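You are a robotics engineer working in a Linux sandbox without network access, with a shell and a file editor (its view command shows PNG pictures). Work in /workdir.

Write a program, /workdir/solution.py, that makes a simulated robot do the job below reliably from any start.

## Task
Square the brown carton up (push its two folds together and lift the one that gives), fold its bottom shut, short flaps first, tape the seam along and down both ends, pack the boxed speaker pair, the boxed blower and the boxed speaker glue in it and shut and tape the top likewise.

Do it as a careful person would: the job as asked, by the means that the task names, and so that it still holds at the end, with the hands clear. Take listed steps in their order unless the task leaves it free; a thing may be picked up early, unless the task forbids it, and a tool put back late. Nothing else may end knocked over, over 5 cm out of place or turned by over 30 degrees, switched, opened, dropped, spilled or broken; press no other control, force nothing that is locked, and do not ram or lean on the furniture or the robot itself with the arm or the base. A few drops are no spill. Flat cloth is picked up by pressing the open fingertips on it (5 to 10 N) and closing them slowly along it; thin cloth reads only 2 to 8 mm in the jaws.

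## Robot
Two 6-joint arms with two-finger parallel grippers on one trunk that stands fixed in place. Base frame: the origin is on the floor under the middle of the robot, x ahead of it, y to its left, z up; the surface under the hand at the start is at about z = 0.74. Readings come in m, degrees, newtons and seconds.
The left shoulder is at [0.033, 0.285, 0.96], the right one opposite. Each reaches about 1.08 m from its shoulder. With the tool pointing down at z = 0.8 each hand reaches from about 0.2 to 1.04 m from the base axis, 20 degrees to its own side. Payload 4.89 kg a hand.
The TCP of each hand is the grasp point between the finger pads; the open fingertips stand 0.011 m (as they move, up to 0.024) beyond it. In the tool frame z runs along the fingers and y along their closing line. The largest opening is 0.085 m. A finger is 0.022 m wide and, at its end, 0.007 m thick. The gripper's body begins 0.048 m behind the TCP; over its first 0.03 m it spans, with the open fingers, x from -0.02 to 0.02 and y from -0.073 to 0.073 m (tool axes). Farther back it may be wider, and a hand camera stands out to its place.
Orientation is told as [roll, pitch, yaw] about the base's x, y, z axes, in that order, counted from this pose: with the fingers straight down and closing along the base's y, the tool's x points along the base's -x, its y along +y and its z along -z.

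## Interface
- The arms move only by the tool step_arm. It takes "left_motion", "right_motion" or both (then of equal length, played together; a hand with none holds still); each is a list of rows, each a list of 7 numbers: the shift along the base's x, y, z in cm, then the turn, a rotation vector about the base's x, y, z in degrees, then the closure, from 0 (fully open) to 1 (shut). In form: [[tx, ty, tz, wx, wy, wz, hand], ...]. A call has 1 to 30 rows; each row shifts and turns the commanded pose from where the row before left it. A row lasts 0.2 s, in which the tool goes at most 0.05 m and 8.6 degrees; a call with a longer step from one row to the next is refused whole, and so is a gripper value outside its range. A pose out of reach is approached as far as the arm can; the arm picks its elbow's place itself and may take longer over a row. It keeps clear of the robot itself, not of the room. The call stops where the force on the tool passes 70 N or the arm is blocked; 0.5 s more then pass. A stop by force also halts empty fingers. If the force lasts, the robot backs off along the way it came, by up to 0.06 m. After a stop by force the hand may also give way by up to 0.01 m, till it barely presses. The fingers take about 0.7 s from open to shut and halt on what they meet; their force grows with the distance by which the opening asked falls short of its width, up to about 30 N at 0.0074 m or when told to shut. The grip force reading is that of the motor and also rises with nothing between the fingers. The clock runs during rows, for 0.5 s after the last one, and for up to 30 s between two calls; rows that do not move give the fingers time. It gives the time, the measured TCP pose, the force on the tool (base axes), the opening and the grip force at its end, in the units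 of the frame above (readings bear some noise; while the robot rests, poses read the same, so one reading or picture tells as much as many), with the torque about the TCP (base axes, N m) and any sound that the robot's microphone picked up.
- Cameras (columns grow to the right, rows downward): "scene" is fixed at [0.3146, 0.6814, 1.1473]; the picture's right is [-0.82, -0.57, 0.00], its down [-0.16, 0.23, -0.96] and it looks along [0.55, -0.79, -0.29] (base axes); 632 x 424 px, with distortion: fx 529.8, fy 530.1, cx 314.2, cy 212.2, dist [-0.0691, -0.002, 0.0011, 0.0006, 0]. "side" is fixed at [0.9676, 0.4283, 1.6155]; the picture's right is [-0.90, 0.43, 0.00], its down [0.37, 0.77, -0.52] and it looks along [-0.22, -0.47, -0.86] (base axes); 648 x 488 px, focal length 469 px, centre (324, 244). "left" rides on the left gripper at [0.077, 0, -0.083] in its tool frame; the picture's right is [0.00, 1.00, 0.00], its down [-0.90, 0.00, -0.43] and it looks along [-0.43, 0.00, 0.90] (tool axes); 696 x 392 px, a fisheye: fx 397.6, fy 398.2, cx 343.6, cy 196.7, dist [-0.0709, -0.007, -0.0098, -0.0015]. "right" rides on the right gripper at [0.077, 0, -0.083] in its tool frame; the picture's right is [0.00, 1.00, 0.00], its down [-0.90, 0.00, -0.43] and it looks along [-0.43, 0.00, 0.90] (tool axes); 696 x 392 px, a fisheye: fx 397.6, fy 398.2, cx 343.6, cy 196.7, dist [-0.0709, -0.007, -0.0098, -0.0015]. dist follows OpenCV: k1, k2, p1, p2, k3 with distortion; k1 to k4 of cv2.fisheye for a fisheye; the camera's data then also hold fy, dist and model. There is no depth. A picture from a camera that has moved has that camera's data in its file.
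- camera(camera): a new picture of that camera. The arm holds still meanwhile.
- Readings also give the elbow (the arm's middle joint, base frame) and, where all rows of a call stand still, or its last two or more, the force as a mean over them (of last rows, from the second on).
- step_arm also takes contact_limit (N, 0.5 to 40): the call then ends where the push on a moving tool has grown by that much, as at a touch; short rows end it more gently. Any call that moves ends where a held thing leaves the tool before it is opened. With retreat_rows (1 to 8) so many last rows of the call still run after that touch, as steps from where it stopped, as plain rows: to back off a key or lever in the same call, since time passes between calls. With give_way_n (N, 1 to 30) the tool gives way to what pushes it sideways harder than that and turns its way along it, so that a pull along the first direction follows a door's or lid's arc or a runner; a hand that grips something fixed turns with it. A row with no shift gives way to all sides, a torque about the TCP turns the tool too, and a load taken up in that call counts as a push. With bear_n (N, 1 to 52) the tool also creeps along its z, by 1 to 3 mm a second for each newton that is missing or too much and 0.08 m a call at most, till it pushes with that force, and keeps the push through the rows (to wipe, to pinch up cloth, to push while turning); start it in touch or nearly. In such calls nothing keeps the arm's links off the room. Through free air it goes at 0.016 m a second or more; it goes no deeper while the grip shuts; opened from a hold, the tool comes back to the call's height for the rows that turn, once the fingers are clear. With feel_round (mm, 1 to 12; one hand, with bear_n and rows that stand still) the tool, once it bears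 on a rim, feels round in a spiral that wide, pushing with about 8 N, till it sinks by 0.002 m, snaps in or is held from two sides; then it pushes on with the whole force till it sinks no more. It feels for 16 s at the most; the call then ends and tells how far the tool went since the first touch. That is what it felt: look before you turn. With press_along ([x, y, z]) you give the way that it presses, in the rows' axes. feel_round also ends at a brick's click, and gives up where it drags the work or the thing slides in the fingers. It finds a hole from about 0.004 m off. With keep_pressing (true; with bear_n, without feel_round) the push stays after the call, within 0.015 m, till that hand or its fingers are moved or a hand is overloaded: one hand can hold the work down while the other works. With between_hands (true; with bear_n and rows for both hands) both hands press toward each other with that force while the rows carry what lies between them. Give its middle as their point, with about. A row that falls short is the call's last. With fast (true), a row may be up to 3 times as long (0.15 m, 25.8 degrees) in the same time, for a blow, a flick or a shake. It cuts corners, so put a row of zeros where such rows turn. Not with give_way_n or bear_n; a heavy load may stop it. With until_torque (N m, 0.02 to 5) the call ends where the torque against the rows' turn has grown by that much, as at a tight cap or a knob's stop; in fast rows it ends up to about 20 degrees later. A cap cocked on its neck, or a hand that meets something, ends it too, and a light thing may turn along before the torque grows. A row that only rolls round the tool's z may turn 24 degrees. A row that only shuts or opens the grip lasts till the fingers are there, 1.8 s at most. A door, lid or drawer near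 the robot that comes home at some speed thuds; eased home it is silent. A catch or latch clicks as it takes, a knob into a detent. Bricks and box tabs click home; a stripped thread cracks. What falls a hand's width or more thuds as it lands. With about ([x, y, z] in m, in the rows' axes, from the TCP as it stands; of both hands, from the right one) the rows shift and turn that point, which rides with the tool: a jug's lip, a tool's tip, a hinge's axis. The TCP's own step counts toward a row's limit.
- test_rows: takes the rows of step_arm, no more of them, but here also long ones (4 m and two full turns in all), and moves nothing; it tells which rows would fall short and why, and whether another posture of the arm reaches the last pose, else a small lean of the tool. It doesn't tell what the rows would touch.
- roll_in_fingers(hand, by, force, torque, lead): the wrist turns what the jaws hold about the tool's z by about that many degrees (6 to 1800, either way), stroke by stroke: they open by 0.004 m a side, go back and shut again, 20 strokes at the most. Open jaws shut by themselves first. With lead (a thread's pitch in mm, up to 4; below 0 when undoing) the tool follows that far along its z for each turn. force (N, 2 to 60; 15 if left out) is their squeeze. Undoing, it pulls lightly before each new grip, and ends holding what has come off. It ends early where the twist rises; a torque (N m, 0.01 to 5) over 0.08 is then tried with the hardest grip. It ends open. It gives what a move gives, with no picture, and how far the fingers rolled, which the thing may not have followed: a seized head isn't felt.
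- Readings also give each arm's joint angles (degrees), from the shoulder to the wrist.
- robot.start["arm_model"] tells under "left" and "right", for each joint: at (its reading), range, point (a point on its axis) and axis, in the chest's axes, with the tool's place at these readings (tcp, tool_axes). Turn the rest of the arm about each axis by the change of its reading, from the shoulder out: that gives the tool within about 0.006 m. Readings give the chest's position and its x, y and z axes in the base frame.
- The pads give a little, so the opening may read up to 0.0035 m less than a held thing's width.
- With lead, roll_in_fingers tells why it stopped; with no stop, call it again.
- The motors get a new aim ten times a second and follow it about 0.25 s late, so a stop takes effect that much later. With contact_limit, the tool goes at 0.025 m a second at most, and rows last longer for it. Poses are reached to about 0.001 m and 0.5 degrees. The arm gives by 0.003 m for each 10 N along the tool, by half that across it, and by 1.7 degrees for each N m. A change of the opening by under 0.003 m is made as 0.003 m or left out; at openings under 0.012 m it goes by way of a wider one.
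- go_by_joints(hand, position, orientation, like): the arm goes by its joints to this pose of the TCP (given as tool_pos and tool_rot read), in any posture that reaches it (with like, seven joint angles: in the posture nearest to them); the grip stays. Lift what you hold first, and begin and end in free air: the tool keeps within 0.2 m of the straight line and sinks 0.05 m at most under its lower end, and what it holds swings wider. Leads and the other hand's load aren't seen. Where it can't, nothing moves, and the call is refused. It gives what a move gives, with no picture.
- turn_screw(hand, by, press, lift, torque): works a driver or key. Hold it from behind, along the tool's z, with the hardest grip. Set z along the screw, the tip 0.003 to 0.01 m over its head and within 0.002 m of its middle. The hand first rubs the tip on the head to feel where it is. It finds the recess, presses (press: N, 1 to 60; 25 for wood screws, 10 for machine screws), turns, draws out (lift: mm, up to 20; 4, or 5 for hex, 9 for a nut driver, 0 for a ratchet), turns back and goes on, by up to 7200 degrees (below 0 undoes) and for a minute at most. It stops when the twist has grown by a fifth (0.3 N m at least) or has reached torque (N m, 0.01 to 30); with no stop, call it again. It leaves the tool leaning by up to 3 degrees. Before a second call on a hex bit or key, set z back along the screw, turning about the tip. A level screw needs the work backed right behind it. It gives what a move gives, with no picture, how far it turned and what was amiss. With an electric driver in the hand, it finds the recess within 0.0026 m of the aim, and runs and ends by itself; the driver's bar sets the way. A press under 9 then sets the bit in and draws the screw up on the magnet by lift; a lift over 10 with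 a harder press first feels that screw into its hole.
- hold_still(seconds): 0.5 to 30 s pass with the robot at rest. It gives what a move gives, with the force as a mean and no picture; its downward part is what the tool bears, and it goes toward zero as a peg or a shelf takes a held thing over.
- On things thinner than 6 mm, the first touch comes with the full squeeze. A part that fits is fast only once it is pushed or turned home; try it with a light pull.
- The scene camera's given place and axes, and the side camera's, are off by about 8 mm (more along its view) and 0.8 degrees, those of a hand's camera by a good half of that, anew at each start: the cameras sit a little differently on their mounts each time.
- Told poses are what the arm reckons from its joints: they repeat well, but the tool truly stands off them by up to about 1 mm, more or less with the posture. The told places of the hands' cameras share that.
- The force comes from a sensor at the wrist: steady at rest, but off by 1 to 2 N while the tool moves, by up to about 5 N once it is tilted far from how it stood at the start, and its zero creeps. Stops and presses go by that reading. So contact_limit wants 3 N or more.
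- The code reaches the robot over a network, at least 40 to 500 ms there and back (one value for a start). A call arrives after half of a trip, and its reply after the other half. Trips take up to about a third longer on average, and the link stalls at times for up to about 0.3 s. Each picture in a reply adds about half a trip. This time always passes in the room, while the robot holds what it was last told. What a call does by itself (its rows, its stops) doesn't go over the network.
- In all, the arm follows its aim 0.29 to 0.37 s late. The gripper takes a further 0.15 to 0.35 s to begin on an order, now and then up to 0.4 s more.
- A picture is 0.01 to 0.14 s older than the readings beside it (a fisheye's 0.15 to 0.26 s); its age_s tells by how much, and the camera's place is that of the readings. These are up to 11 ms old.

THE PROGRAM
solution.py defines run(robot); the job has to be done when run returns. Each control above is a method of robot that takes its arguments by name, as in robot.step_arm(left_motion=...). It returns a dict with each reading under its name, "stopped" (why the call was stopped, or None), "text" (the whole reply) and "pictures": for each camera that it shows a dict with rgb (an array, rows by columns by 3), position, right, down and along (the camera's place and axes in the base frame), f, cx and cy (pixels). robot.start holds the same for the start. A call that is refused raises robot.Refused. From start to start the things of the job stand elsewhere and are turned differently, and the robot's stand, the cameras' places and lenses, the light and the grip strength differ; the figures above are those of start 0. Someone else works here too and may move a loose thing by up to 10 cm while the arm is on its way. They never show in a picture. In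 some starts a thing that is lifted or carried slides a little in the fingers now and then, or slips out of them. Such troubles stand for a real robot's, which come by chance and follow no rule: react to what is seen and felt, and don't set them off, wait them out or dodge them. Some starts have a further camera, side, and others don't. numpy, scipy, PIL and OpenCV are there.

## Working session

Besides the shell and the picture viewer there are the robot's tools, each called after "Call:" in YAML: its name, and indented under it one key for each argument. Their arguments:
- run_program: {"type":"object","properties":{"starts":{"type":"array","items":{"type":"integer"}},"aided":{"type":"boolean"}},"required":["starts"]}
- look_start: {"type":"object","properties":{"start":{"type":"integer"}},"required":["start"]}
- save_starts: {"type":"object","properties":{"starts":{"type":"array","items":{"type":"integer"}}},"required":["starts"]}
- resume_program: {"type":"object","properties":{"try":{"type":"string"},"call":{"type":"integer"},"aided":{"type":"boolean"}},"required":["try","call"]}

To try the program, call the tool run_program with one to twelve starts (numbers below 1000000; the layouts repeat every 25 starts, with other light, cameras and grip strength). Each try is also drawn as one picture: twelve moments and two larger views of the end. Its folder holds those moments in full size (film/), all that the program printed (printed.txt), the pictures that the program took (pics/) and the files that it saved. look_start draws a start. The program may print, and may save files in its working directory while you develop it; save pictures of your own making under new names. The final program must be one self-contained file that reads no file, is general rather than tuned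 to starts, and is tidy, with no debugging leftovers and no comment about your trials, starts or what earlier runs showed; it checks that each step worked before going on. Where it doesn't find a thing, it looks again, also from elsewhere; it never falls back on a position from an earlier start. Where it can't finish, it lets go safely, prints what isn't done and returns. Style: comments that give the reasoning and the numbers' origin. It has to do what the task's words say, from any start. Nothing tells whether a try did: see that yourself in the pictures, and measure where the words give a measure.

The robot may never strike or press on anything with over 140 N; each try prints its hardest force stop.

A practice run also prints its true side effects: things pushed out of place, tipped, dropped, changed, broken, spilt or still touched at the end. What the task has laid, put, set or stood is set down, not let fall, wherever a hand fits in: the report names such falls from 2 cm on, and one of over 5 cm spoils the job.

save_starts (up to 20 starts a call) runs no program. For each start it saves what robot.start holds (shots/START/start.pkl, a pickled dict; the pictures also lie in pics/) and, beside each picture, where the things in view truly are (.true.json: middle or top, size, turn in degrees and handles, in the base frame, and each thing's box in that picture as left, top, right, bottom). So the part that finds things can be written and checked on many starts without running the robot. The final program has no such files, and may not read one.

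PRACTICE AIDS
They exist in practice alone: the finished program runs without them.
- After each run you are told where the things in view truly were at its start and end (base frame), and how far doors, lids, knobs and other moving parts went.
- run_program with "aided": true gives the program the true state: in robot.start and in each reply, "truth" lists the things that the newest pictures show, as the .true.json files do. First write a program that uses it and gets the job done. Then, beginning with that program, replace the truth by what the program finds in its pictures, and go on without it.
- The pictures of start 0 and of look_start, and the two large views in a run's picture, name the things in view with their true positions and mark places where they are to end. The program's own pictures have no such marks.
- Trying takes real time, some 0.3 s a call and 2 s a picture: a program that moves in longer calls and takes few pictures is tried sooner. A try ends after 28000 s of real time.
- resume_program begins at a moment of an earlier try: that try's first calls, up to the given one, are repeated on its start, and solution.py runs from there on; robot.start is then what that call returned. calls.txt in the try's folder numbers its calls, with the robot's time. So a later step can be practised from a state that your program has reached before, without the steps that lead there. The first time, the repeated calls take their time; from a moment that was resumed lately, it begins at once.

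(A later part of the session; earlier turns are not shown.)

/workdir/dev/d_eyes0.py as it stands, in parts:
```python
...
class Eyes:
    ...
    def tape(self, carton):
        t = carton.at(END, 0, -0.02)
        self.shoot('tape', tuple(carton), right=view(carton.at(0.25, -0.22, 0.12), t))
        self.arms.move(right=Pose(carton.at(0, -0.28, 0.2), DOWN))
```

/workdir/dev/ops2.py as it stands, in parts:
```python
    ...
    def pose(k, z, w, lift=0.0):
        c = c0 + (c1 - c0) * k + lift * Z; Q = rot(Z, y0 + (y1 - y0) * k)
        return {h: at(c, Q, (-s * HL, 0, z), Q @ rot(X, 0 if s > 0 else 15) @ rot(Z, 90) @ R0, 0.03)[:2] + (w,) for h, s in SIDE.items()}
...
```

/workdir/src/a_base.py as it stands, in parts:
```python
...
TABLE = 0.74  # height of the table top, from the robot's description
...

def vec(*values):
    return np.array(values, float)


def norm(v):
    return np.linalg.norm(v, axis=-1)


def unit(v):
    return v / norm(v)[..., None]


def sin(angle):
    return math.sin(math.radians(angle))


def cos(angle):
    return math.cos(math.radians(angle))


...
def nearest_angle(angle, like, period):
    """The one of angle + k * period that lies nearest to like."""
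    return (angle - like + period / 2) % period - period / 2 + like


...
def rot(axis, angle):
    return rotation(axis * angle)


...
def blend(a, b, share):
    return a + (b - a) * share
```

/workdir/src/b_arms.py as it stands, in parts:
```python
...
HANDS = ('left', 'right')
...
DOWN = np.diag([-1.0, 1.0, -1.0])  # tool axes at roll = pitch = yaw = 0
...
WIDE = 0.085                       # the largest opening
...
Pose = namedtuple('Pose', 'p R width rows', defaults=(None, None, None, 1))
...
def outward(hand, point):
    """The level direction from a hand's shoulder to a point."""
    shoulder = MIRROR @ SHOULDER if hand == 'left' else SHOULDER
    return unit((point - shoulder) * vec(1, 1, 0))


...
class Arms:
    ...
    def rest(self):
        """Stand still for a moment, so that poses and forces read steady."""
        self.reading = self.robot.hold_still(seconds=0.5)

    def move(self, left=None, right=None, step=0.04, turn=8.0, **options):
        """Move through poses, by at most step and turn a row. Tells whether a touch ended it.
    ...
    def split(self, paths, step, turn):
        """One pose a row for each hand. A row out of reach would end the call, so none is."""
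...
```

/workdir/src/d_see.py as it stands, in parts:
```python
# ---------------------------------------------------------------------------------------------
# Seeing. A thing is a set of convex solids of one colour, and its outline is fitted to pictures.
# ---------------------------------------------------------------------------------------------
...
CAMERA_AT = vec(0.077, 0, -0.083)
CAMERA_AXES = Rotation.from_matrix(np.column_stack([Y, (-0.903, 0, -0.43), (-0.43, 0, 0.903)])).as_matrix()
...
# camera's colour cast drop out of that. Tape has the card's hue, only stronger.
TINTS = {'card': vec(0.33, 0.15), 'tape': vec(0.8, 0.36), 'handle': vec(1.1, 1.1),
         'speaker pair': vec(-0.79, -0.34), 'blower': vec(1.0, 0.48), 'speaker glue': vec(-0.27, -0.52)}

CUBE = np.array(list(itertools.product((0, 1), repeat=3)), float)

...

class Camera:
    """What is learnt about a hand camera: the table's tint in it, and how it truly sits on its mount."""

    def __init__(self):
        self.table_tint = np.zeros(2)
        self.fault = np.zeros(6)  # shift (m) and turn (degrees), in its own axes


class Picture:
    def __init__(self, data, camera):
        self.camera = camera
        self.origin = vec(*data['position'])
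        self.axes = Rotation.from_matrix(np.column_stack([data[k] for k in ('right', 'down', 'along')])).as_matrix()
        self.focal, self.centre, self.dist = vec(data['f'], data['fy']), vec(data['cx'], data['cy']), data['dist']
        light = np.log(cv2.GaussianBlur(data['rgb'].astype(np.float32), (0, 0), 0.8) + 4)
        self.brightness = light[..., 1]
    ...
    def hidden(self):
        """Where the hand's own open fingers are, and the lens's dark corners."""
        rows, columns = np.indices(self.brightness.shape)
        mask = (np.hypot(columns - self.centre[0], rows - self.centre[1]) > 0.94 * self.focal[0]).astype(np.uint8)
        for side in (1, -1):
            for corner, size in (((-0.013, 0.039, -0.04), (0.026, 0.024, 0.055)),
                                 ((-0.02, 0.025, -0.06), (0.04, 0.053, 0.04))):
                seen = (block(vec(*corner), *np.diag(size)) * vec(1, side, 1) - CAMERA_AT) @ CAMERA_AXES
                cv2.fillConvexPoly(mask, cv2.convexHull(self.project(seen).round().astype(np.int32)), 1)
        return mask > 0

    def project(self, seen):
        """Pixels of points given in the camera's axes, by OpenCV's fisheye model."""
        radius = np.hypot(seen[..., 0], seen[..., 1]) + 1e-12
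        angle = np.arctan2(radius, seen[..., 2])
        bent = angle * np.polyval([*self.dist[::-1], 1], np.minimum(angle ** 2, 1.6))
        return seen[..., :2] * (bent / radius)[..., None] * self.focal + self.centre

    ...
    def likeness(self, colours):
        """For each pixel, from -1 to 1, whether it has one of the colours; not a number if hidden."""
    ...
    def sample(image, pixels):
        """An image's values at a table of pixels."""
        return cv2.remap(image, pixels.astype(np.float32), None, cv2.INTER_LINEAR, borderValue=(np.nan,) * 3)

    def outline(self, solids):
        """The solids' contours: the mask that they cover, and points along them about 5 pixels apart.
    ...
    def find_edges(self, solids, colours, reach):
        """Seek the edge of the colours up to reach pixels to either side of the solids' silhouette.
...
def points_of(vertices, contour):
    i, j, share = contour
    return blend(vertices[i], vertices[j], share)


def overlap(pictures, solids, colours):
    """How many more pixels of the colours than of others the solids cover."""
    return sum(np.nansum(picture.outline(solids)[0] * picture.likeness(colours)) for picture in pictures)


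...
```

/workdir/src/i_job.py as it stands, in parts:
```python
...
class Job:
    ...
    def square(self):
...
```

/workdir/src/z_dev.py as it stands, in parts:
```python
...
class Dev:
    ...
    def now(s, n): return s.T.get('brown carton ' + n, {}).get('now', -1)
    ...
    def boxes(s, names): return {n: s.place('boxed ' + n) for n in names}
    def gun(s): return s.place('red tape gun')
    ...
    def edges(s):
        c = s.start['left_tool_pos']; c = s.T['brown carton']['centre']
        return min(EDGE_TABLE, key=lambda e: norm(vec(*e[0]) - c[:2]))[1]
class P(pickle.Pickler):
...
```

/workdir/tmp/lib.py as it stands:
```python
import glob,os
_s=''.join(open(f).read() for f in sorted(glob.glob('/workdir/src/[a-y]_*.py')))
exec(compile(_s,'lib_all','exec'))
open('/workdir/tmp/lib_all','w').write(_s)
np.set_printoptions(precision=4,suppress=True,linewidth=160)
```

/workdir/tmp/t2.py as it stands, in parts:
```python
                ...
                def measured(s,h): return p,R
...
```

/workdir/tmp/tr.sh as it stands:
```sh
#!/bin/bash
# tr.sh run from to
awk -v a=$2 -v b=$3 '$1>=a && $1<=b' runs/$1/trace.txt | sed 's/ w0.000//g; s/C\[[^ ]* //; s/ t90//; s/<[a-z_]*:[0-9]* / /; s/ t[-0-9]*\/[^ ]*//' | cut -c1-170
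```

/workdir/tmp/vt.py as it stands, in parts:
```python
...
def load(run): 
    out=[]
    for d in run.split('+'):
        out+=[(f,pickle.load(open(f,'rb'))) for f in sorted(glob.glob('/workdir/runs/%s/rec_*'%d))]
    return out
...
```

View /workdir/tmp/s.png

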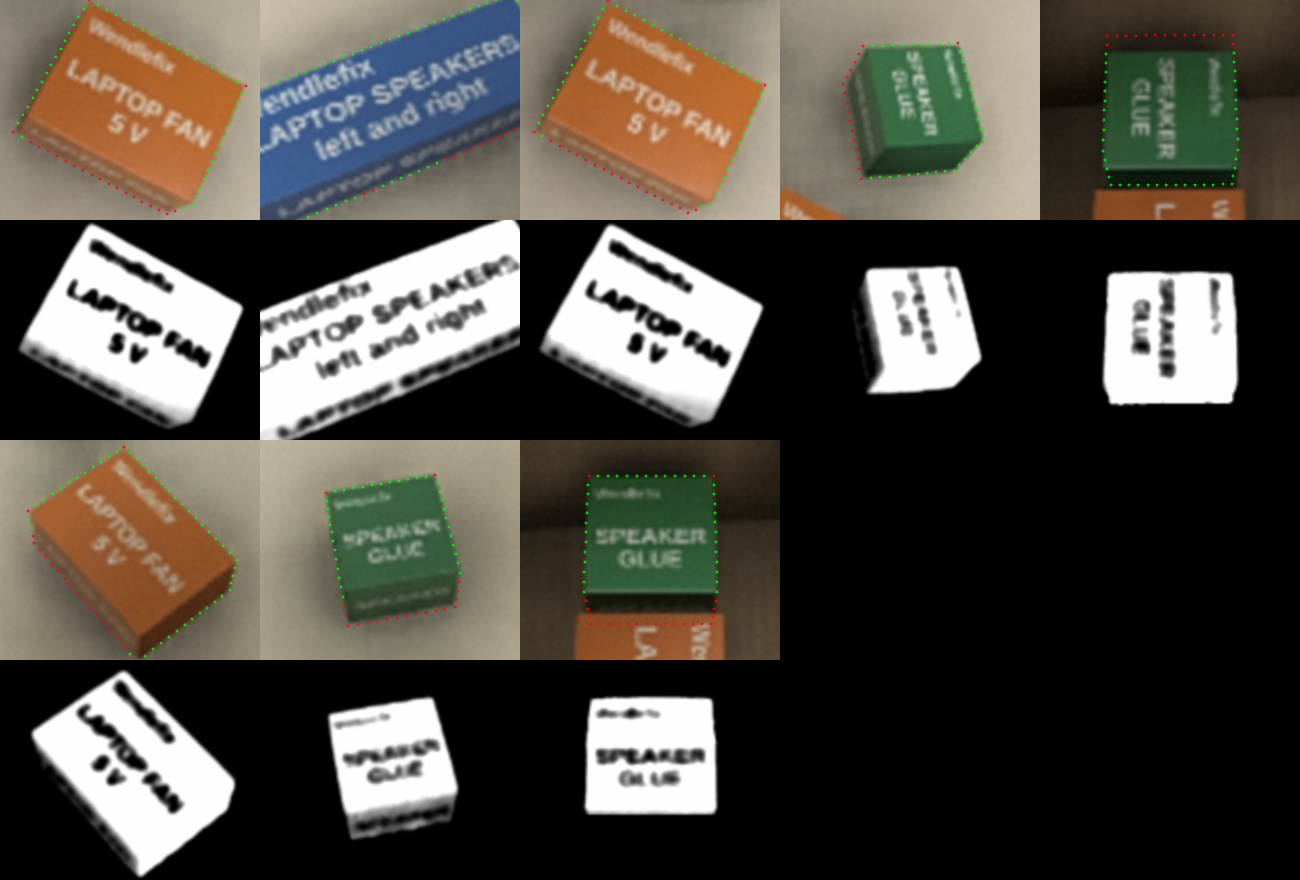

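```bash
cd /workdir; bash tmp/tr.sh 049_start7 178 256 | cut -c1-125; grep -n "def tape_seam" -A3 solution.py | head -3
```

```text
178 hold_down:773 L p[0.68,-0.037,1.008] F[-1,-1,1] w0.080 o[1,0,-5] y-19 a88 b51/89/53/91  
179 hold_down:775 L p[0.68,-0.038,0.942] F[1,-1,10] w0.082 o[1,0,-5] y-19 a87 b77/89/78/91  
180 press:281 L p[0.681,-0.038,0.938] F[2,-1,11] w0.083 o[1,0,-5] y-19 a87 b82/90/83/91  
181 press:281 L p[0.681,-0.037,0.935] F[2,-2,12] w0.083 o[1,0,-5] y-19 a87 b87/90/88/91  
182 press:281 L p[0.681,-0.037,0.932] F[2,-2,17] w0.085 o[1,0,-5] y-19 a87 b90/90/90/91  
183 press:281 L p[0.681,-0.037,0.932] F[2,-2,19] w0.085 o[1,0,-5] y-19 a87 b90/90/90/91  
184 press:281 L p[0.681,-0.037,0.932] F[1,-1,22] w0.085 o[1,0,-5] y-19 a87 b90/90/90/91  
185 tape_seam:787 R p[0.915,-0.11,1.067] F[0,0,-4] w0.022 o[1,-1,22] y-19 a88 b90/90/90/91  
187 roll:783 R p[0.893,-0.102,1.068] F[4,-1,-3] w0.022 o[0,-1,22] y-19 a88 b90/90/90/91  
188 press:281 R p[0.889,-0.101,1.068] F[5,-1,-4] w0.022 o[0,-1,22] y-19 a88 b90/90/90/91  
189 press:281 R p[0.887,-0.101,1.068] F[7,-1,-4] w0.022 o[-1,-1,22] y-19 a88 b90/90/90/91  
190 roll:783 R p[0.886,-0.1,1.081] F[6,-2,-5] w0.022 o[-2,0,22] y-19 a88 b90/90/90/91  heard: rip
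191 press:281 R p[0.885,-0.1,1.081] F[7,-2,-3] w0.022 o[-1,-1,22] y-19 a88 b90/90/90/91  
192 roll:783 R p[0.885,-0.1,1.094] F[6,-2,-5] w0.023 o[-2,0,22] y-19 a88 b90/90/90/91  
193 press:281 R p[0.883,-0.099,1.095] F[6,-2,-4] w0.023 o[-2,1,22] y-19 a88 b90/90/90/91  
194 roll:783 R p[0.883,-0.099,1.109] F[6,-3,-5] w0.023 o[-3,1,22] y-19 a88 b90/90/90/91  heard: rip
195 press:281 R p[0.881,-0.099,1.109] F[7,-2,-4] w0.023 o[-3,1,22] y-19 a88 b90/90/90/91  
196 roll:783 R p[0.88,-0.098,1.12] F[4,-2,-3] w0.023 o[0,0,22] y-19 a88 b90/90/90/91  heard: rip
197 roll:783 R p[0.873,-0.095,1.125] F[1,0,0] w0.022 o[-1,0,22] y-19 a88 b90/90/90/91  
198 roll:783 R p[0.862,-0.092,1.124] F[2,1,1] w0.022 o[0,0,22] y-19 a88 b90/90/90/91  heard: rip
199 press:281 R p[0.862,-0.091,1.124] F[1,1,2] w0.022 o[0,0,22] y-19 a88 b90/90/90/91  
200 press:281 R p[0.862,-0.092,1.124] F[2,0,3] w0.022 o[0,0,22] y-19 a88 b90/90/90/91  
201 roll:783 R p[0.826,-0.08,1.124] F[2,0,3] w0.022 o[0,0,22] y-19 a88 b90/90/90/91  heard: rip
202 roll:783 R p[0.788,-0.066,1.123] F[2,0,3] w0.022 o[0,0,22] y-19 a88 b90/90/90/91  heard: rip
203 tape_seam:801 L p[0.68,-0.037,0.944] F[0,-1,0] w0.085 o[2,0,3] y-19 a88 b90/90/90/91  
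204 tape_seam:802 L p[0.68,-0.037,0.974] F[0,-1,0] w0.085 o[1,0,3] y-19 a88 b90/90/90/91  
205 hold_down:773 L p[0.746,0.001,0.948] F[0,0,0] w0.080 y-19 a88 b90/90/90/91  
206 hold_down:775 L p[0.746,0.001,0.936] F[0,0,1] w0.080 y-19 a88 b90/90/90/91  
207 press:281 L p[0.747,0.001,0.935] F[-1,-1,10] w0.081 y-19 a88 b90/90/90/91  
208 press:281 L p[0.747,0.0,0.935] F[-2,-1,16] w0.082 y-19 a88 b90/90/90/91  
209 press:281 L p[0.747,0.0,0.934] F[-2,-1,19] w0.083 y-19 a88 b90/90/90/91  
210 press:281 L p[0.747,0.0,0.934] F[-3,-1,21] w0.084 y-19 a88 b90/90/90/91  
211 roll:783 R p[0.678,-0.028,1.126] F[2,-1,2] w0.022 o[-2,0,21] y-19 a88 b90/90/90/91  heard: rip
212 press:281 R p[0.677,-0.028,1.126] F[2,-1,2] w0.022 o[-1,0,21] y-19 a88 b90/90/90/91  
213 press:281 R p[0.677,-0.028,1.126] F[1,-1,6] w0.022 o[0,-1,20] y-19 a88 b90/90/90/91  
214 press:281 R p[0.677,-0.028,1.126] F[2,-1,4] w0.022 o[-2,0,22] y-19 a88 b90/90/90/91  
215 roll:783 R p[0.574,0.007,1.09] F[2,0,-2] w0.022 o[-1,0,21] y-19 a88 b90/90/90/91  heard: rip, rip
216 press:281 R p[0.573,0.007,1.09] F[1,-1,1] w0.022 o[-2,0,21] y-19 a88 b90/90/90/91  
217 press:281 R p[0.573,0.007,1.089] F[2,0,2] w0.022 o[-2,0,22] y-19 a88 b90/90/90/91  
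218 press:281 R p[0.573,0.007,1.089] F[2,-1,2] w0.022 o[-2,0,22] y-19 a88 b90/90/90/91  
219 roll:783 R p[0.51,0.029,1.046] F[2,-2,1] w0.022 o[-2,0,21] y-19 a88 b90/90/90/91  heard: rip
220 press:281 R p[0.51,0.029,1.046] F[2,-1,1] w0.022 o[-2,0,22] y-19 a88 b90/90/90/91  
221 press:281 R p[0.509,0.029,1.044] F[2,-1,3] w0.022 o[-1,0,21] y-19 a88 b90/90/90/91  
222 roll:783 R p[0.483,0.038,1.044] F[2,-1,1] w0.022 o[-2,0,22] y-19 a88 b90/90/90/91  heard: rip
223 press:281 R p[0.482,0.038,1.044] F[2,-1,2] w0.022 o[-2,0,22] y-19 a88 b90/90/90/91  
224 press:281 R p[0.482,0.038,1.043] F[0,-1,3] w0.022 o[-1,-1,20] y-19 a88 b90/90/90/91  
225 roll:783 R p[0.468,0.044,1.041] F[2,-1,1] w0.023 o[-2,0,21] y-19 a88 b90/90/90/91  
226 roll:783 R p[0.461,0.046,1.035] F[2,-2,-4] w0.022 o[-2,0,21] y-19 a88 b90/90/90/91  
227 roll:783 R p[0.46,0.046,1.034] F[1,-1,-4] w0.022 o[-1,0,21] y-19 a88 b90/90/90/91  
228 roll:783 R p[0.464,0.045,1.029] F[1,-1,-5] w0.022 o[-1,0,20] y-19 a88 b90/90/90/91  
229 press:281 R p[0.468,0.044,1.031] F[-3,0,-4] w0.022 o[-1,0,21] y-19 a88 b90/90/90/91  heard: rip
230 press:281 R p[0.47,0.042,1.03] F[-4,1,-4] w0.023 o[-1,0,21] y-19 a88 b90/90/90/91  heard: rip
231 press:281 R p[0.472,0.042,1.03] F[-3,1,-4] w0.024 o[-1,0,21] y-19 a88 b90/90/90/91  
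232 press:281 R p[0.477,0.041,1.03] F[-4,2,-5] w0.025 o[-1,0,21] y-19 a88 b90/90/90/91  
233 press:281 R p[0.479,0.04,1.03] F[-4,2,-4] w0.025 o[-1,0,21] y-19 a88 b90/90/90/91  
234 roll:783 R p[0.482,0.039,1.018] F[-3,1,-4] w0.026 o[-1,-1,21] y-19 a88 b90/90/90/91  heard: rip
235 press:281 R p[0.485,0.038,1.018] F[-4,1,-3] w0.026 o[-1,-1,21] y-19 a88 b90/90/90/91  
236 press:281 R p[0.489,0.037,1.018] F[-4,1,-4] w0.027 o[-1,0,21] y-19 a88 b90/90/90/91  
237 press:281 R p[0.493,0.036,1.018] F[-4,1,-4] w0.028 o[-2,0,22] y-19 a88 b90/90/90/91  
238 press:281 R p[0.496,0.034,1.018] F[-5,1,-4] w0.029 o[0,-1,21] y-19 a88 b90/90/90/91  
239 press:281 R p[0.497,0.034,1.018] F[-5,1,-5] w0.029 o[-1,-1,21] y-19 a88 b90/90/90/91  
240 press:281 R p[0.499,0.033,1.018] F[-5,2,-4] w0.029 o[-1,0,21] y-19 a88 b90/90/90/91  
241 roll:783 R p[0.499,0.033,1.006] F[-4,1,-4] w0.029 o[0,-1,21] y-19 a88 b90/90/90/91  
242 press:281 R p[0.5,0.033,1.006] F[-6,2,-3] w0.029 o[0,-1,21] y-19 a88 b90/90/90/91  heard: snap
243 roll:783 R p[0.499,0.033,0.996] F[-9,2,0] w0.029 o[1,-2,21] y-19 a88 b90/90/90/91  
244 press:281 R p[0.499,0.033,0.995] F[-4,1,-2] w0.029 o[1,-1,21] y-19 a88 b90/90/90/91  
245 press:281 R p[0.499,0.033,0.996] F[-7,2,-2] w0.029 o[1,-2,20] y-19 a88 b90/90/90/91  
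246 roll:783 R p[0.526,0.024,1.03] F[-7,2,0] w0.029 o[2,-2,20] y-19 a88 b90/90/90/91  
247 tape_seam:822 R p[0.504,0.032,1.035] F[1,-1,-4] w0.022 o[1,-1,21] y-19 a88 b90/90/90/91  
248 tape_seam:823 L p[0.746,0.0,0.948] F[0,0,0] w0.085 o[1,-1,-4] y-19 a88 b90/90/90/91  
249 tape_seam:824 L p[0.784,0.109,1.053] F[0,0,0] w0.080 o[1,-1,-4] y-19 a88 b90/90/90/91  
250 tape_seam:825 R p[0.704,-0.27,1.165] F[0,1,-5] w0.022 y-19 a88 b90/90/90/91  
251 shoot:390 L p[0.712,-0.152,1.118] F[0,0,0] w0.085 R p[0.66,-0.401,1.0] F[0,0,-4] w0.022 y-19 a88 b90/90/90/91  
254 grip:429 L p[0.66,0.149,1.15] F[0,0,0] w0.085 o[1,0,-4] y-19 a88 b90/90/90/91  
255 return_gun:749 R p[0.927,-0.506,0.796] F[1,-1,-4] w0.022 y-19 a88 b90/90/90/91  
256 return_gun:750 R p[0.927,-0.506,0.768] F[1,-1,-2] w0.022 y-19 a88 b90/90/90/91 stopped in row 10 (right hand): the force 
757:def tape_seam(arms, carton, grip):
758-    """Roll tape up the far end, along the seam and down the near end, and cut it there.
759-
```

```bash
cd /workdir; ls runs/049_start7/pics | head -12; cat runs/049_start7/pics/$(ls runs/049_start7/pics | grep json | sed -n 7p); head -8 runs/049_start7/calls.txt | cut -c1-150; df -h . | tail -1; du -sh runs; python - <<'E'
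import json,glob
for s in range(25):
    T={}
    for f in glob.glob(f'shots/{s}/*.true.json')+glob.glob(f'shots/{s}/pics/*.true.json'):
        d=json.load(open(f)); d=d if isinstance(d,list) else d.get('things',d)
        for t in d: T[t['name']]=t
    print(s,*['%s %.2f,%.2f,%.0f'%(n[-6:],*T[n]['centre'][:2],T[n]['yaw']) for n in ('brown carton','red tape gun','boxed speaker pair','boxed blower','boxed speaker glue') if n in T],sep=' | ')
E
```

```text
000_left.json
000_left.png
000_right.json
000_right.png
000_scene.json
000_scene.png
000_side.json
000_side.png
003_left.json
003_left.png
004_right.json
004_right.png
{"position": [0.711, 0.2595, 1.1337], "right": [0.7644, 0.6448, 0.0017], "down": [0.5806, -0.6895, 0.4329], "along": [0.2804, -0.3298, -0.9014], "f": 397.6, "cx": 343.6, "cy": 196.7, "fy": 398.2, "dist": [-0.0709, -0.007, -0.0098, -0.0015], "model": "fisheye", "age_s": 0.242}1 1.9 s step_arm
2 3.1 s hold_still
3 3.4 s camera
4 3.8 s camera
5 6.6 s step_arm
6 7.9 s hold_still
7 8.1 s camera
8 8.5 s camera
/dev/vda        252G  2.3G   79G   3% /
741M	runs
0 | carton 0.78,-0.11,-94 | r pair 0.91,0.21,-120 | blower 0.74,0.06,18 | r glue 0.83,0.09,-99
1 | carton 0.82,-0.18,-98 | pe gun 0.95,-0.53,28 | r pair 1.01,0.18,-15 | blower 0.85,0.05,53 | r glue 0.97,-0.03,63
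2 | carton 0.80,-0.14,-98 | r pair 0.91,0.16,-106 | blower 0.92,0.01,-94 | r glue 0.77,0.15,-168
3 | carton 0.80,-0.23,-90 | r pair 0.98,-0.01,20 | blower 0.76,0.10,148 | r glue 0.66,-0.03,168
4 | carton 0.81,-0.22,-83 | r pair 1.03,0.14,150 | blower 0.77,0.18,77 | r glue 0.72,0.07,135
5 | carton 0.72,-0.18,-83 | r pair 0.99,0.12,122 | blower 0.87,0.06,-34 | r glue 0.74,0.01,-73
6 | carton 0.84,-0.06,-123 | r pair 0.96,0.26,-25 | blower 0.81,0.28,-161 | r glue 0.80,0.18,104
7 | carton 0.87,-0.13,-110 | r pair 0.93,0.09,-71 | blower 0.82,0.25,-127 | r glue 1.09,0.20,176
8 | carton 0.77,-0.08,-86 | r pair 1.04,0.13,149 | blower 0.88,0.28,63 | r glue 0.91,0.06,-64
9 | carton 0.84,-0.07,-116 | r pair 0.95,0.23,-80 | blower 0.80,0.19,-79 | r glue 0.65,0.04,-104
10 | carton 0.84,-0.27,-90 | r pair 1.03,0.08,88 | blower 0.88,-0.03,-148 | r glue 0.76,-0.08,-115
11 | carton 0.87,-0.17,-99 | pe gun 0.88,-0.52,3 | r pair 0.88,0.13,-100 | blower 0.73,0.14,72 | r glue 0.70,-0.01,5
12 | carton 0.81,-0.20,-79 | r pair 0.75,-0.03,180 | blower 0.90,0.06,-156 | r glue 0.87,-0.04,-95
13 | carton 0.86,-0.12,-123 | pe gun 0.91,-0.53,12 | r pair 0.71,0.13,3 | blower 0.91,0.12,96 | r glue 0.70,0.01,72
14 | carton 0.78,-0.09,-97 | r pair 0.95,0.26,-33 | blower 0.92,0.08,-134 | r glue 0.67,0.20,80
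15 | carton 0.81,-0.23,-70 | r pair 0.88,0.20,-34 | blower 0.71,0.03,-89 | r glue 0.87,0.06,-107
16 | carton 0.84,-0.17,-71 | r pair 0.90,0.22,-165 | blower 0.92,0.06,114 | r glue 0.72,0.07,-150
17 | carton 0.79,-0.10,-81 | r pair 1.02,0.20,-64 | blower 0.70,0.15,-145 | r glue 0.86,0.11,131
18 | carton 0.79,-0.15,-85 | r pair 1.03,0.12,28 | blower 0.73,0.03,-149 | r glue 0.73,0.13,33
19 | carton 0.76,-0.25,-89 | r pair 1.00,0.07,91 | blower 0.75,0.14,158 | r glue 0.79,-0.05,-150
20 | carton 0.83,-0.23,-122 | r pair 0.95,-0.05,-6 | blower 0.80,-0.01,-8 | r glue 0.67,-0.07,-116
21 | carton 0.83,-0.17,-55 | r pair 0.81,0.14,-150 | blower 0.71,0.00,77 | r glue 0.52,0.04,149
22 | carton 0.84,-0.12,-90 | r pair 0.69,0.14,-72 | blower 1.04,0.07,-53 | r glue 0.79,0.04,177
23 | carton 0.72,-0.20,-76 | r pair 0.92,0.05,85 | blower 0.67,0.16,-84 | r glue 0.72,0.01,145
24 | carton 0.70,-0.16,-90 | pe gun 0.82,-0.59,13 | r pair 0.95,-0.05,-102 | blower 0.71,0.08,-160 | r glue 0.81,0.09,-96
```

```bash
cd /workdir; cp -r src dev/src_ctx5; cat > src/c_things.py <<'E'
# ---------------------------------------------------------------------------------------------
# The things of the job, by their catalogue measures. Each is a set of convex solids of known
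# colours. unknowns() gives what a look may correct, and by about how much; variants() gives the
# states that lie too far apart for that.
# ---------------------------------------------------------------------------------------------

BOARD = 0.003                  # thickness of the card
LENGTH, WIDTH = 0.22, 0.15     # the carton's inside
HEIGHT = 0.102                 # from hinge to hinge of a long wall
FLAP = 0.076
TUCK = 0.004                   # the short flaps hinge this much lower, to lie under the long ones
END, FLANK = (LENGTH + BOARD) / 2, (WIDTH + BOARD) / 2  # from the middle to the flaps' hinges
FLAT = 1.5                     # the angle between the walls of the flat carton
RIGHT, FAR, LEFT, NEAR = range(4)

# Boxes in the order of packing: length, width, height.
BOXES = {'speaker pair': vec(0.15, 0.052, 0.03),
         'blower': vec(0.078, 0.056, 0.03),
         'speaker glue': vec(0.05, 0.05, 0.036)}

# The tape gun lies on its side. In its frame x runs to the nose and z up from the table.
HANDLE, HANDLE_SIZE = vec(-0.087, -0.0175, 0.029), vec(0.128, 0.021, 0.03)
ROLL, ROLL_RADIUS, TAPE_WIDTH = vec(0.0365, 0.008, 0.029), 0.054, 0.048
ROLLER, ROLLER_RADIUS = vec(0.1415, -0.0505, 0.029), 0.012

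CUBE = np.array(list(itertools.product((0, 1), repeat=3)), float)


def block(corner, *edges):
    """The vertices of the block that three edges span from a corner."""
    return corner + CUBE @ np.array(edges)


def upright_block(middle, size):
    return block(middle - size / 2, *np.diag(size))


def middle_of(thing):
    vertices = np.vstack(thing.solids())
    return (vertices.min(0) + vertices.max(0)) / 2


class Place(namedtuple('Place', 'x y heading')):
    """Where something stands on the table."""
    SPREADS = 0.02, 0.02, 12

    @property
    def Q(self):
        return rot(Z, self.heading)

    def at(self, x, y, z):
        """A point given in the thing's own axes, with z counted from the table."""
        return vec(self.x, self.y, TABLE) + self.Q @ vec(x, y, z)

    def put(self, solids):
        origin, Q = self.at(0, 0, 0), self.Q
        return [origin + solid @ Q.T for solid in solids]

    def toward(self, other, share):
        return Place(*blend(vec(*self), vec(*other), share))


ORIGIN = Place(0, 0, 0)


class Carton(namedtuple('Carton', 'stance place corner flaps', defaults=((0,) * 4,))):
    """The carton as it is now.

    stance: 'lying' on a long wall, 'upended' on its open top flaps, 'tipped' onto its far end
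            while it is turned over, or 'upright' on its bottom.
    place:  lying, the middle of its left fold, with x along the tube and away from the robot;
            else the middle of its walls, with x along the seam and away from the robot.
    corner: the angle between the walls, 90 when it is square.
    flaps:  how far those being worked on are folded in: right, far, left, near.
    """
    name, colours, period, least_match = 'carton', ('card', 'tape'), 180, 0.72

    @property
    def Q(self):
        return self.place.Q

    @property
    def rim(self):
        """The height of the long flaps' hinges over the table, when it stands."""
        return HEIGHT + (FLAP - 0.001 if self.stance == 'upended' else BOARD / 2)

    @property
    def waist(self):
        """The height of its middle over the table, when it is square."""
        return {'lying': FLANK + BOARD / 2, 'tipped': END + BOARD / 2}.get(self.stance, self.rim - HEIGHT / 2)

    def at(self, x, y, z):
        """A point in the standing carton's axes, with z counted from its rim."""
        return self.place.at(x, y, self.rim + z)

    def solids(self):
        """Four walls and eight flaps. The walls hinge on their inner faces, the flaps at mid-thickness."""
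        along, across = LENGTH / 2 * X, WIDTH / 2 * vec(cos(self.corner), sin(self.corner), 0)
        corners = [-along - across, along - across, along + across, across - along]
        below = 90 if self.stance == 'upright' else 0
        solids = []
        for k, (a, b) in enumerate(zip(corners, corners[1:] + corners[:1])):
            run = unit(b - a)
            out, half = vec(run[1], -run[0], 0), HEIGHT / 2 - (TUCK if k in (FAR, NEAR) else 0)
            solids.append(block(a - half * Z, b - a, BOARD * out, 2 * half * Z))
            for up, angle in ((Z, self.flaps[k]), (-Z, below)):
                face = BOARD * (out * cos(angle) + up * sin(angle))
                hinge = a + 0.002 * run + BOARD / 2 * out + half * up
                solids.append(block(hinge - face / 2, b - a - 0.004 * run, face,
                                    FLAP * (up * cos(angle) - out * sin(angle))))
        if self.stance == 'lying':
            return self.place.put((solid - corners[0]) @ np.array([-Y, Z, -X]) + BOARD * Z for solid in solids)
        # Out of square, it tips a little further to rest on its end wall.
        tip = rot(Y, 90) @ rot(Z, 90 - self.corner) if self.stance == 'tipped' else np.eye(3)
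        return self.place.put(solid @ tip.T + self.waist * Z for solid in solids)

    def unknowns(self):
        return (vec(*self.place, self.corner, *self.flaps),
                vec(*Place.SPREADS, 8 if self.corner > 5 else 0.3, *[0.3 if self.stance == 'lying' else 6] * 4))

    def adjusted(self, values):
        return Carton(self.stance, Place(*values[:3]), values[3], tuple(values[4:]))

    def variants(self):
        if self.stance == 'lying':
            return [self._replace(corner=corner) for corner in (FLAT, *range(15, 120, 15))]
        return [self._replace(flaps=(*self.flaps[:k], angle, *self.flaps[k + 1:]))
                for k in range(4) for angle in (0, 50, 90)]


class Rigid:
    """A thing of which only the place is unknown."""

    def unknowns(self):
        return vec(*self.place), vec(*Place.SPREADS)

    def adjusted(self, values):
        return self._replace(place=Place(*values))

    def variants(self):
        return []


class Box(namedtuple('Box', 'name place floor', defaults=(0.0,)), Rigid):
    """floor: how high over the table it lies."""
    least_match = 0.55  # seen at a slant, its glossy sides mirror the table

    @property
    def size(self):
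        return BOXES[self.name]

    @property
    def colours(self):
        return (self.name,)

    @property
    def period(self):
        return 90 if self.size[0] == self.size[1] else 180

    def solids(self):
        return self.place.put([upright_block((self.floor + self.size[2] / 2) * Z, self.size)])


class Gun(namedtuple('Gun', 'place'), Rigid):
    name, colours, period, least_match = 'tape gun', ('tape', 'handle'), 360, 0.6

    def solids(self):
        roll = [ROLL + vec(ROLL_RADIUS * cos(a), ROLL_RADIUS * sin(a), z)
                for a in range(0, 360, 15) for z in (-TAPE_WIDTH / 2, TAPE_WIDTH / 2)]
        return self.place.put([upright_block(HANDLE, HANDLE_SIZE), np.array(roll)])


class Grip(namedtuple('Grip', 'x y z lean')):
    """Where a hand holds a thing, in the thing's frame, and how far it leans back from upright."""

    def on(self, place):
        return Pose(place.at(*self[:3]), place.Q @ rot(Y, -self.lean) @ DOWN)


class Held(namedtuple('Held', 'thing hand grip')):
    """A thing in a hand, given by its pose. Between the pads it can slide two ways and turn."""
    least_match = 0.5  # a finger hides part of it

    @property
    def colours(self):
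        return self.thing.colours

    def solids(self):
        p, R = self.grip.on(self.thing.place)[:2]
        return [self.hand.p + (solid - p) @ R @ self.hand.R.T for solid in self.thing.solids()]

    def unknowns(self):
        return vec(*self.grip), vec(0.01, 0.0005, 0.01, 12)

    def adjusted(self, values):
        return self._replace(grip=Grip(*values))

    def variants(self):
        return [self._replace(grip=Grip(self.grip.x + slide, *self.grip[1:3], self.grip.lean + turn))
                for slide in (-0.03, -0.015, 0, 0.015, 0.03) for turn in range(-45, 46, 15)]


E
python - <<'E'
import re
s=open('/workdir/src/d_see.py').read()
a=s.index('CUBE = np.array'); b=s.index('class Camera:')
s=s[:a].rstrip()+'\n\n\n'+s[b:]
s=s.replace("# Seeing. A thing is a set of convex solids of one colour, and its outline is fitted to pictures.","# Seeing. Things are told by colour and placed by fitting their outlines to the hands' pictures.")
s=s.replace("""TINTS = {'card': vec(0.33, 0.15), 'tape': vec(0.8, 0.36), 'handle': vec(1.1, 1.1),
""","""TINTS = {'card': vec(0.33, 0.15), 'tape': vec(0.8, 0.36), 'handle': vec(1.1, 1.1), 'floor': vec(-0.18, -0.06),
""")
s=s.replace("""    def project(self, seen):""","""    def hide(self, thing):
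        \"\"\"Leave out what a thing covers, so that its colours are not taken for another's.\"\"\"
        self.raw_tint[cv2.dilate(self.outline(thing.solids())[0], np.ones((9, 9))) > 0] = np.nan
        self.likenesses = {}

    def project(self, seen):""")
s=s.replace("(0.026, 0.024, 0.055)","(0.026, 0.024, 0.053)")
a=s.index('def overlap(')
s=s[:a]+'''def overlap(pictures, thing):
    """How many more pixels of its colours than of others a thing covers."""
    solids = thing.solids()
    return sum(np.nansum(picture.outline(solids)[0] * picture.likeness(thing.colours)) for picture in pictures)


def fill(pictures, points, colours):
    """For each row of points, how well they fall on the colours in the pictures (at best 1)."""
    return np.mean([np.nan_to_num(picture.sample(picture.likeness(colours), picture.pixels(points))).mean(1)
                    for picture in pictures], axis=0)


def grid(xs, ys, z):
    return np.stack(np.meshgrid(xs, ys, [z], indexing='ij'), -1)[:, :, 0]


def inner_points(solids):
    """Points spread through solids, most of them just inside their edges."""
    points = np.vstack([blend((solid[:, None] + solid).reshape(-1, 3) / 2, solid.mean(0), 0.08)
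                        for solid in (s[::1 if len(s) == 8 else 5] for s in solids)])
    cell = np.ptp(points, axis=0).max() / 12
    return points[np.unique((points / cell).round(), axis=0, return_index=True)[1]]


def search(pictures, thing):
    """The thing at the four places on the table where it covers its colours best."""
    points = inner_points(thing._replace(place=ORIGIN).solids())
    spots = grid(np.arange(0.4, 1.35, 0.012), np.arange(-0.9, 0.7, 0.012), 0).reshape(-1, 3)
    entries = []
    for heading in thing.place.heading + np.arange(-thing.period / 2, thing.period / 2, 10):
        turned = points @ rot(Z, heading).T
        rough = fill(pictures, spots[:, None] + turned[::len(points) // 5], thing.colours)
        likely = spots[np.argsort(-rough)[:100]]
        entries += [(score, Place(*spot[:2], heading), spot + turned.mean(0))
                    for score, spot in zip(fill(pictures, likely[:, None] + turned, thing.colours), likely)]
    found = []
    for _, place, middle in sorted(entries, key=lambda entry: -entry[0]):
        if len(found) < 4 and all(norm(middle - other) > 0.04 for _, other in found):
            found.append((thing._replace(place=place), middle))
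    return [candidate for candidate, _ in found]


class Fit(namedtuple('Fit', 'thing match points')):
    """points: how many of the outline's lie on an edge; match: their share of those in view."""

    @property
    def sound(self):
        return self.match >= self.thing.least_match and self.points >= 25


def fit(pictures, thing, cameras=()):
    """Adjust a thing until its silhouette lies on the edges in the pictures.

    The faults of the given cameras are adjusted along with it. So is one common swell of the
    outline, as blur moves an edge about half a pixel toward its darker side.
    """
    values, spreads = thing.unknowns()
    count = len(values)
    expected = np.concatenate([values, np.zeros(6 * len(cameras)), [-0.5]])
    spreads = np.concatenate([spreads, ([0.004] * 3 + [0.45] * 3) * len(cameras), [0.4]])
    guess = np.concatenate([values, *[camera.fault for camera in cameras], expected[-1:]])
    for reach in (16, 12, 8, 6, 4, 3, 3):
        solids = thing.adjusted(guess[:count]).solids()
        vertices = np.vstack(solids)
        nudged = [np.vstack(thing.adjusted(guess[:count] + nudge).solids())
                  for nudge in 0.01 * np.diag(spreads[:count])]
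        slopes, misses = [], []
        for picture in pictures:
            contour, normals, found = picture.find_edges(solids, thing.colours, reach)
            points = points_of(vertices, contour)
            pixels = picture.pixels(points)
            moved = [picture.pixels(points_of(other, contour)) for other in nudged]
            for camera in cameras:
                moved += [picture.pixels(points, camera.fault + nudge) if camera is picture.camera else pixels
                          for nudge in 0.01 * np.diag(spreads[count:count + 6])]
            moved.append(pixels + 0.01 * spreads[-1] * normals)
            slopes.append(100 * ((np.array(moved) - pixels) * normals).sum(-1).T)
            misses.append(found - guess[-1])
        slopes, misses = np.vstack(slopes), np.nan_to_num(np.concatenate(misses), nan=99)
        change = np.zeros(len(guess))
        for _ in range(4):
            # Tukey's weights. Neighbouring points err alike, so each counts for a quarter.
            weights = np.maximum(0, 1 - ((misses - slopes @ change) / reach) ** 2) ** 2 / 4
            change = np.linalg.solve(slopes.T * weights @ slopes + np.eye(len(guess)),
                                     slopes.T @ (weights * misses) + (expected - guess) / spreads)
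        guess = guess + change * spreads
        for camera, fault in zip(cameras, guess[count:-1].reshape(-1, 6)):
            camera.fault = fault
    on_edge = np.abs(misses - slopes @ change) < 2
    return Fit(thing.adjusted(guess[:count]), on_edge.sum() / max(1, len(on_edge)), on_edge.sum())


def settle(pictures, thing):
    """Fit a thing, and go on to a variant of it for as long as one covers its colours clearly better."""
    best = fit(pictures, thing)
    for _ in range(4):
        variant = max(best.thing.variants(), key=lambda other: overlap(pictures, other), default=None)
        if not variant or overlap(pictures, variant) < overlap(pictures, best.thing) + 200:
            break
        best = fit(pictures, variant)
    return best


def recognise(pictures, guesses):
    """What fits best of the guesses, or else of their like anywhere on the table. None if nothing does."""
    fits = [settle(pictures, guess) for guess in guesses]
    if not any(f.sound for f in fits):
        fits = [settle(pictures, candidate) for guess in guesses for candidate in search(pictures, guess)]
    # Of two that fit alike, the earlier is the likelier.
    ranked = [(f.match - 0.02 * rank, f.thing) for rank, f in enumerate(fits) if f.sound]
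    return max(ranked, key=lambda entry: entry[0])[1] if ranked else None


'''
open('/workdir/src/d_see.py','w').write(s)
E
cat > src/e_eyes.py <<'E'
class Table(namedtuple('Table', 'angle near left')):
    """The table's near and left edges, in axes turned by angle."""

    def margin(self, points):
        """How far points lie inside both edges."""
        along, across = np.moveaxis(points @ rot(Z, self.angle)[:2, :2], -1, 0)
        return np.minimum(along - self.near, self.left - across)


def find_table(pictures):
    """The corner of the plan view that takes in the most table and the least floor."""
    steps, floor = np.arange(-1.3, 1.3, 0.01), TINTS['floor']
    best = (-np.inf, None)
    for angle in range(-60, 61, 2):
        points = grid(steps[110:], steps, TABLE) @ rot(Z, angle).T
        tints = np.array([p.sample(p.raw_tint, p.pixels(points)) - p.camera.table_tint for p in pictures])
        # What has a strong colour may lie on the table or beyond it, and counts for neither.
        votes = np.where(norm(tints) < 0.3, np.clip(2 - 4 * tints @ floor / (floor @ floor), -1, 1), 0)
        worked_on = (np.abs(points[..., :2] - (0.7, 0.05)) < (0.35, 0.65)).all(-1)
        sums = (np.sign(votes.sum(0)) * worked_on)[::-1].cumsum(0)[::-1].cumsum(1)
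        i, j = np.unravel_index(sums.argmax(), sums.shape)
        best = max(best, (sums[i, j], Table(angle, steps[110 + i], steps[j])))
    return best[1]


def view(eye, target, spin=0):
    """The open hand's pose that has its camera at eye and looking at target, the fingers beyond it."""
    along = unit(target - eye)
    right = unit(np.cross(Z, along))
    R = np.column_stack([right, np.cross(along, right), along]) @ rot(Z, spin) @ CAMERA_AXES.T
    return Pose(eye - R @ CAMERA_AT, R, WIDE)


def aloft(x, y, z, heading=0, lean=0):
    return Pose(vec(x, y, z), rot(Z, heading) @ rot(Y, -lean) @ DOWN, WIDE)


class Eyes:
    """Looks with the cameras of the hands, which can be brought close and calibrated."""

    def __init__(self, arms):
        self.arms = arms
        self.cameras = {hand: Camera() for hand in HANDS}
        self.scenery = {}  # the carton and the gun as last seen

    def shoot(self, **poses):
        """Bring the hands to poses and take a picture with each that is empty."""
        self.arms.move(exact=False, **poses)
        self.arms.rest()
        return [Picture(self.arms.robot.camera(camera=hand)['pictures'][hand], self.cameras[hand])
                for hand in poses if hand not in self.arms.holding]

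    def free(self, **poses):
        return {hand: pose for hand, pose in poses.items() if hand not in self.arms.holding}

    def overview(self, lean=0):
        """Pictures of the whole table. The second pair shows what the fingers hide in the first."""
        return (self.shoot(**self.free(left=aloft(0.6, 0.22, 1.1, 0, lean), right=aloft(0.6, -0.42, 1.1, 0, lean)))
                + self.shoot(**self.free(left=aloft(0.76, 0.2, 1.08, -50, lean),
                                         right=aloft(0.74, -0.52, 1.08, 60, lean))))

    def close_up(self, thing):
        """Pictures from about 0.4 m: of the carton with both hands, of the rest with the hand that takes it."""
        target = middle_of(thing)
        if isinstance(thing, Carton):
            Q = rot(Z, 0 if thing.stance == 'lying' else -22)
            return self.shoot(**self.free(left=view(target + Q @ vec(-0.2, 0.25, 0.35), target),
                                          right=view(target + Q @ vec(-0.15, -0.26, 0.35), target)))
        hand = 'right' if isinstance(thing, Gun) else 'left'
        return self.shoot(**{hand: view(target - 0.15 * outward(hand, target) + 0.33 * Z, target)})

    def pick_out(self, pictures, guesses):
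        if isinstance(guesses[0], Box):
            for picture, other in itertools.product(pictures, self.scenery.values()):
                picture.hide(other)
        found = recognise(pictures, guesses)
        if isinstance(found, (Carton, Gun)):
            self.scenery[found.name] = found
        return found

    def find(self, *guesses):
        """A thing as seen from close by. If it is not as guessed, the whole table is searched."""
        aim, leans = guesses[0], itertools.cycle((0, 20))
        for _ in range(7):
            found = self.pick_out(self.close_up(aim) if aim else self.overview(next(leans)), guesses)
            if found and aim and norm(middle_of(found) - middle_of(aim)) < 0.04:
                return found
            aim, guesses = found, (found, *guesses) if found else guesses
        raise Lost(f'the {guesses[0].name} is not to be seen')

    def survey(self):
        """The table, the flat carton, the gun and the boxes."""
        carton = Carton('lying', ORIGIN, FLAT)
        for lean in (0, 20, 0):
            pictures = self.overview(lean)
            for camera in self.cameras.values():
                camera.learn_tint([picture for picture in pictures if picture.camera is camera])
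            found = self.pick_out(pictures, [carton])
            if found:
                pictures += self.circle(found)
                calibrated = fit(pictures, found, self.cameras.values())
                if calibrated.match > 0.85:
                    break
        else:
            raise Lost('the carton is not to be seen')
        table = find_table(pictures)
        gun, *boxes = [self.pick_out(pictures, [thing]) or thing._replace(place=Place(0.9, 0, 0))
                       for thing in (Gun(ORIGIN), *(Box(name, ORIGIN) for name in BOXES))]
        return table, calibrated.thing, gun, boxes

    def circle(self, carton):
        """The flat carton from several sides and at several spins, which shows how the cameras sit."""
        target = middle_of(carton)

        def of(offset, spin=0):
            return view(target + offset, target, spin)

        return (self.shoot(left=of(vec(-0.1, 0.12, 0.38)), right=aloft(0.6, -0.62, 1.08))
                + self.shoot(left=of(vec(-0.2, 0.05, 0.33), 60))
                + self.shoot(left=aloft(0.62, 0.25, 1.08), right=of(vec(-0.12, -0.05, 0.38)))
                + self.shoot(right=of(vec(-0.05, -0.2, 0.33), 70)))

    def grip(self, hand, thing, grip, pictures):
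        """How a hand truly holds a thing, by the other hand's pictures. None if it is not there."""
        held = settle(pictures, Held(thing, self.arms.measured(hand), grip))
        return held.thing.grip if held.sound else None

    def gun_grip(self, gun, grip):
        """Show the gun to the left hand, from the side on which its slipping is plainest."""
        shown = Pose(vec(0.66, -0.4, 1.02), rot(Y, -30) @ DOWN)
        target = shown.p + 0.08 * X
        for offset in (vec(-0.04, 0.36, 0.12), vec(0.02, 0.34, 0.2)):
            seen = self.grip('right', gun, grip, self.shoot(left=view(target + offset, target), right=shown))
            if seen:
                break
        self.arms.move(left=aloft(0.66, 0.15, 1.15, -60))
        return seen

    def box_grip(self, box, grip):
        """Look from the right at the box that the left hand holds over the carton."""
        target = self.arms.aim['left'].p
        for offset in (vec(-0.17, -0.27, 0.17), vec(-0.08, -0.3, 0.22)):
            seen = self.grip('left', box, grip, self.shoot(right=view(target + offset, target)))
            if seen:
                return seen
        return None

    def is_inside(self, carton, box):
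        """Whether half of the box's smallest face shows its colour inside the open carton."""
        picture, = self.shoot(left=view(carton.at(-0.05, 0, 0.24), carton.at(0.02, 0, -0.07)))
        cells = carton.place.put([grid(np.arange(-0.11, 0.11, 0.004), np.arange(-0.075, 0.075, 0.004), 0.04)])[0]
        area = 0.004 ** 2 * (picture.sample(picture.likeness(box.colours), picture.pixels(cells)) > 0).sum()
        return area > box.size[1] * box.size[2] / 2

    def bare_parts(self, carton):
        """Where the seam or an end of the shut carton shows no tape."""
        far, near = carton.at(END, 0, -0.02), carton.at(-END, 0, -0.02)
        from_near, from_far = self.shoot(left=view(carton.at(-0.27, 0.14, 0.22), near),
                                         right=view(carton.at(0.25, -0.22, 0.12), far))
        self.arms.move(right=aloft(*carton.at(0, -0.28, 0.2)))
        parts = {'seam': (from_near, [(x, 0.002) for x in np.linspace(-0.1, 0.1, 21)]),
                 'near end': (from_near, [(-END - 0.002, -z) for z in np.linspace(0.008, 0.03, 6)]),
                 'far end': (from_far, [(END + 0.002, -z) for z in np.linspace(0.008, 0.03, 6)])}
        return [name for name, (picture, spots) in parts.items()
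                if fill([picture], np.array([[carton.at(x, y, z) for x, z in spots for y in (-0.01, 0.01)]]),
                        ('tape',)) < 0.3]


E
python - <<'E'
s=open('/workdir/src/d_see.py').read()
s=s.replace("""  # shift (m) and turn (degrees), in its own axes
""","""  # shift (m) and turn (degrees), in its own axes

    def learn_tint(self, pictures):
        \"\"\"The table is the brighter half of what lies where the robot works.\"\"\"
        points = grid(np.arange(0.68, 1, 0.005), np.arange(-0.6, 0.3, 0.005), TABLE)
        tints = np.vstack([p.sample(p.raw_tint, p.pixels(points)) for p in pictures])
        brightness = np.vstack([p.sample(p.brightness, p.pixels(points)) for p in pictures])
        shown = np.isfinite(tints[..., 0])
        self.table_tint = np.median(tints[shown & (brightness > np.median(brightness[shown]))], axis=0)
""")
open('/workdir/src/d_see.py','w').write(s)
s=open('/workdir/src/a_base.py').read()
s=s.replace('''def vec(*values)''','''class Lost(Exception):
    """The job cannot go on."""


def vec(*values)''')
open('/workdir/src/a_base.py','w').write(s)
E
cd tmp; cat > vt.py <<'E'
from lib import *
import pickle,time
exec(open('/workdir/src/z_dev.py').read().split('class P(')[0])
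class Tr(Dev):
    def __init__(s,T): s.T=T
def load(run): 
    out=[]
    for d in run.split('+'):
        out+=[(f,pickle.load(open(f,'rb'))) for f in sorted(glob.glob('/workdir/runs/%s/rec_*'%d))]
    return out
def draw(p,thing,rgb):
    solids,colours=thing.solids(),thing.colours
    im=cv2.resize(rgb[...,::-1].copy(),None,fx=2,fy=2,interpolation=cv2.INTER_CUBIC)
    im[cv2.resize(np.isnan(p.raw_tint[...,0]).astype(np.uint8),None,fx=2,fy=2)>0,0]=140
    c,n,f=p.find_edges(solids,colours,3); px=p.pixels(points_of(np.vstack(solids),c))
    for q,ff in zip(px,f): cv2.circle(im,tuple((2*q+0.5).round().astype(int).tolist()),1,(0,255,0) if abs(ff)<2 else (0,0,255),-1)
    return im[::-1,::-1]
class Replay(Eyes):
    def __init__(s,recs): Eyes.__init__(s,None); s.recs=list(recs); s.k=0
    def free(s,**p): return p
    def shoot(s,**p):
        r=s.recs[s.k][1]; s.k+=1; s.rgb=[d['rgb'] for d in r['pics'].values()]; s.T=Tr(r['truth'])
        return [Picture(d,s.cameras[h]) for h,d in r['pics'].items()]
E
cat > t1.py <<'E'
from vt import *
import sys
for run in sys.argv[1:]:
    E=Replay(load(run)); t=time.time()
    table,c,g,bs=E.survey(); T=E.T
    def err(a,b,per): return '%.1f %.1f %.1f'%((a[0]-b[0])*1e3,(a[1]-b[1])*1e3,nearest_angle(a[2]-b[2],0,per))
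    print(run,'%.1fs'%(time.time()-t),table,'| C',err(c.place,T.carton('lying',0).place,360),'| G',err(g.place,T.gun(),360),*['| '+err(b.place,T.place('boxed '+b.name),b.period) for b in bs])
E
python t1.py 049_start7 043_start24 049_start3 048_start12 049_start0; python -c "
import json;E=json.load(open('../src/edges.json'));print([E[i] for i in (7,24,3,12,0,21)])"
```

```text
049_start7 9.5s Table(angle=-2, near=np.float64(0.6500000000000017), left=np.float64(0.5200000000000016)) | C 1.5 -1.0 -0.2 | G 0.1 0.8 0.2 | 0.9 -1.1 -0.4 | 1.0 -0.7 0.2 | 1.0 -0.0 2.5
043_start24 9.0s Table(angle=0, near=np.float64(0.6000000000000016), left=np.float64(0.3400000000000014)) | C 1.1 -0.4 0.0 | G 1.0 0.5 0.2 | 0.8 -0.6 0.0 | 13.9 -103.9 0.5 | 88.0 -178.0 6.0
049_start3 9.5s Table(angle=0, near=np.float64(0.6000000000000016), left=np.float64(0.3400000000000014)) | C 1.3 -0.2 0.0 | G 1.3 1.6 0.1 | 0.1 0.5 0.6 | 0.5 0.1 0.0 | 0.8 -0.0 1.0
048_start12 8.7s Table(angle=0, near=np.float64(0.6400000000000017), left=np.float64(0.3400000000000014)) | C -0.2 0.5 -0.3 | G -1.4 2.4 0.8 | -1.2 0.3 -0.2 | -1.7 -0.3 0.6 | -0.8 0.6 0.7
049_start0 8.9s Table(angle=0, near=np.float64(0.6500000000000017), left=np.float64(0.4300000000000015)) | C -1.0 -0.3 0.3 | G -0.7 1.4 0.6 | -0.8 -1.5 -0.3 | -1.1 -0.1 0.3 | 69.0 -178.0 9.0
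[[[0.866, -0.131], [0.635, 0.47]], [[0.704, -0.16], [0.58, 0.39]], [[0.795, -0.225], [0.62, 0.33]], [[0.808, -0.202], [0.625, 0.44]], [[0.784, -0.113], [0.635, 0.43]], [[0.829, -0.166], [0.65, 0.35]]]
```

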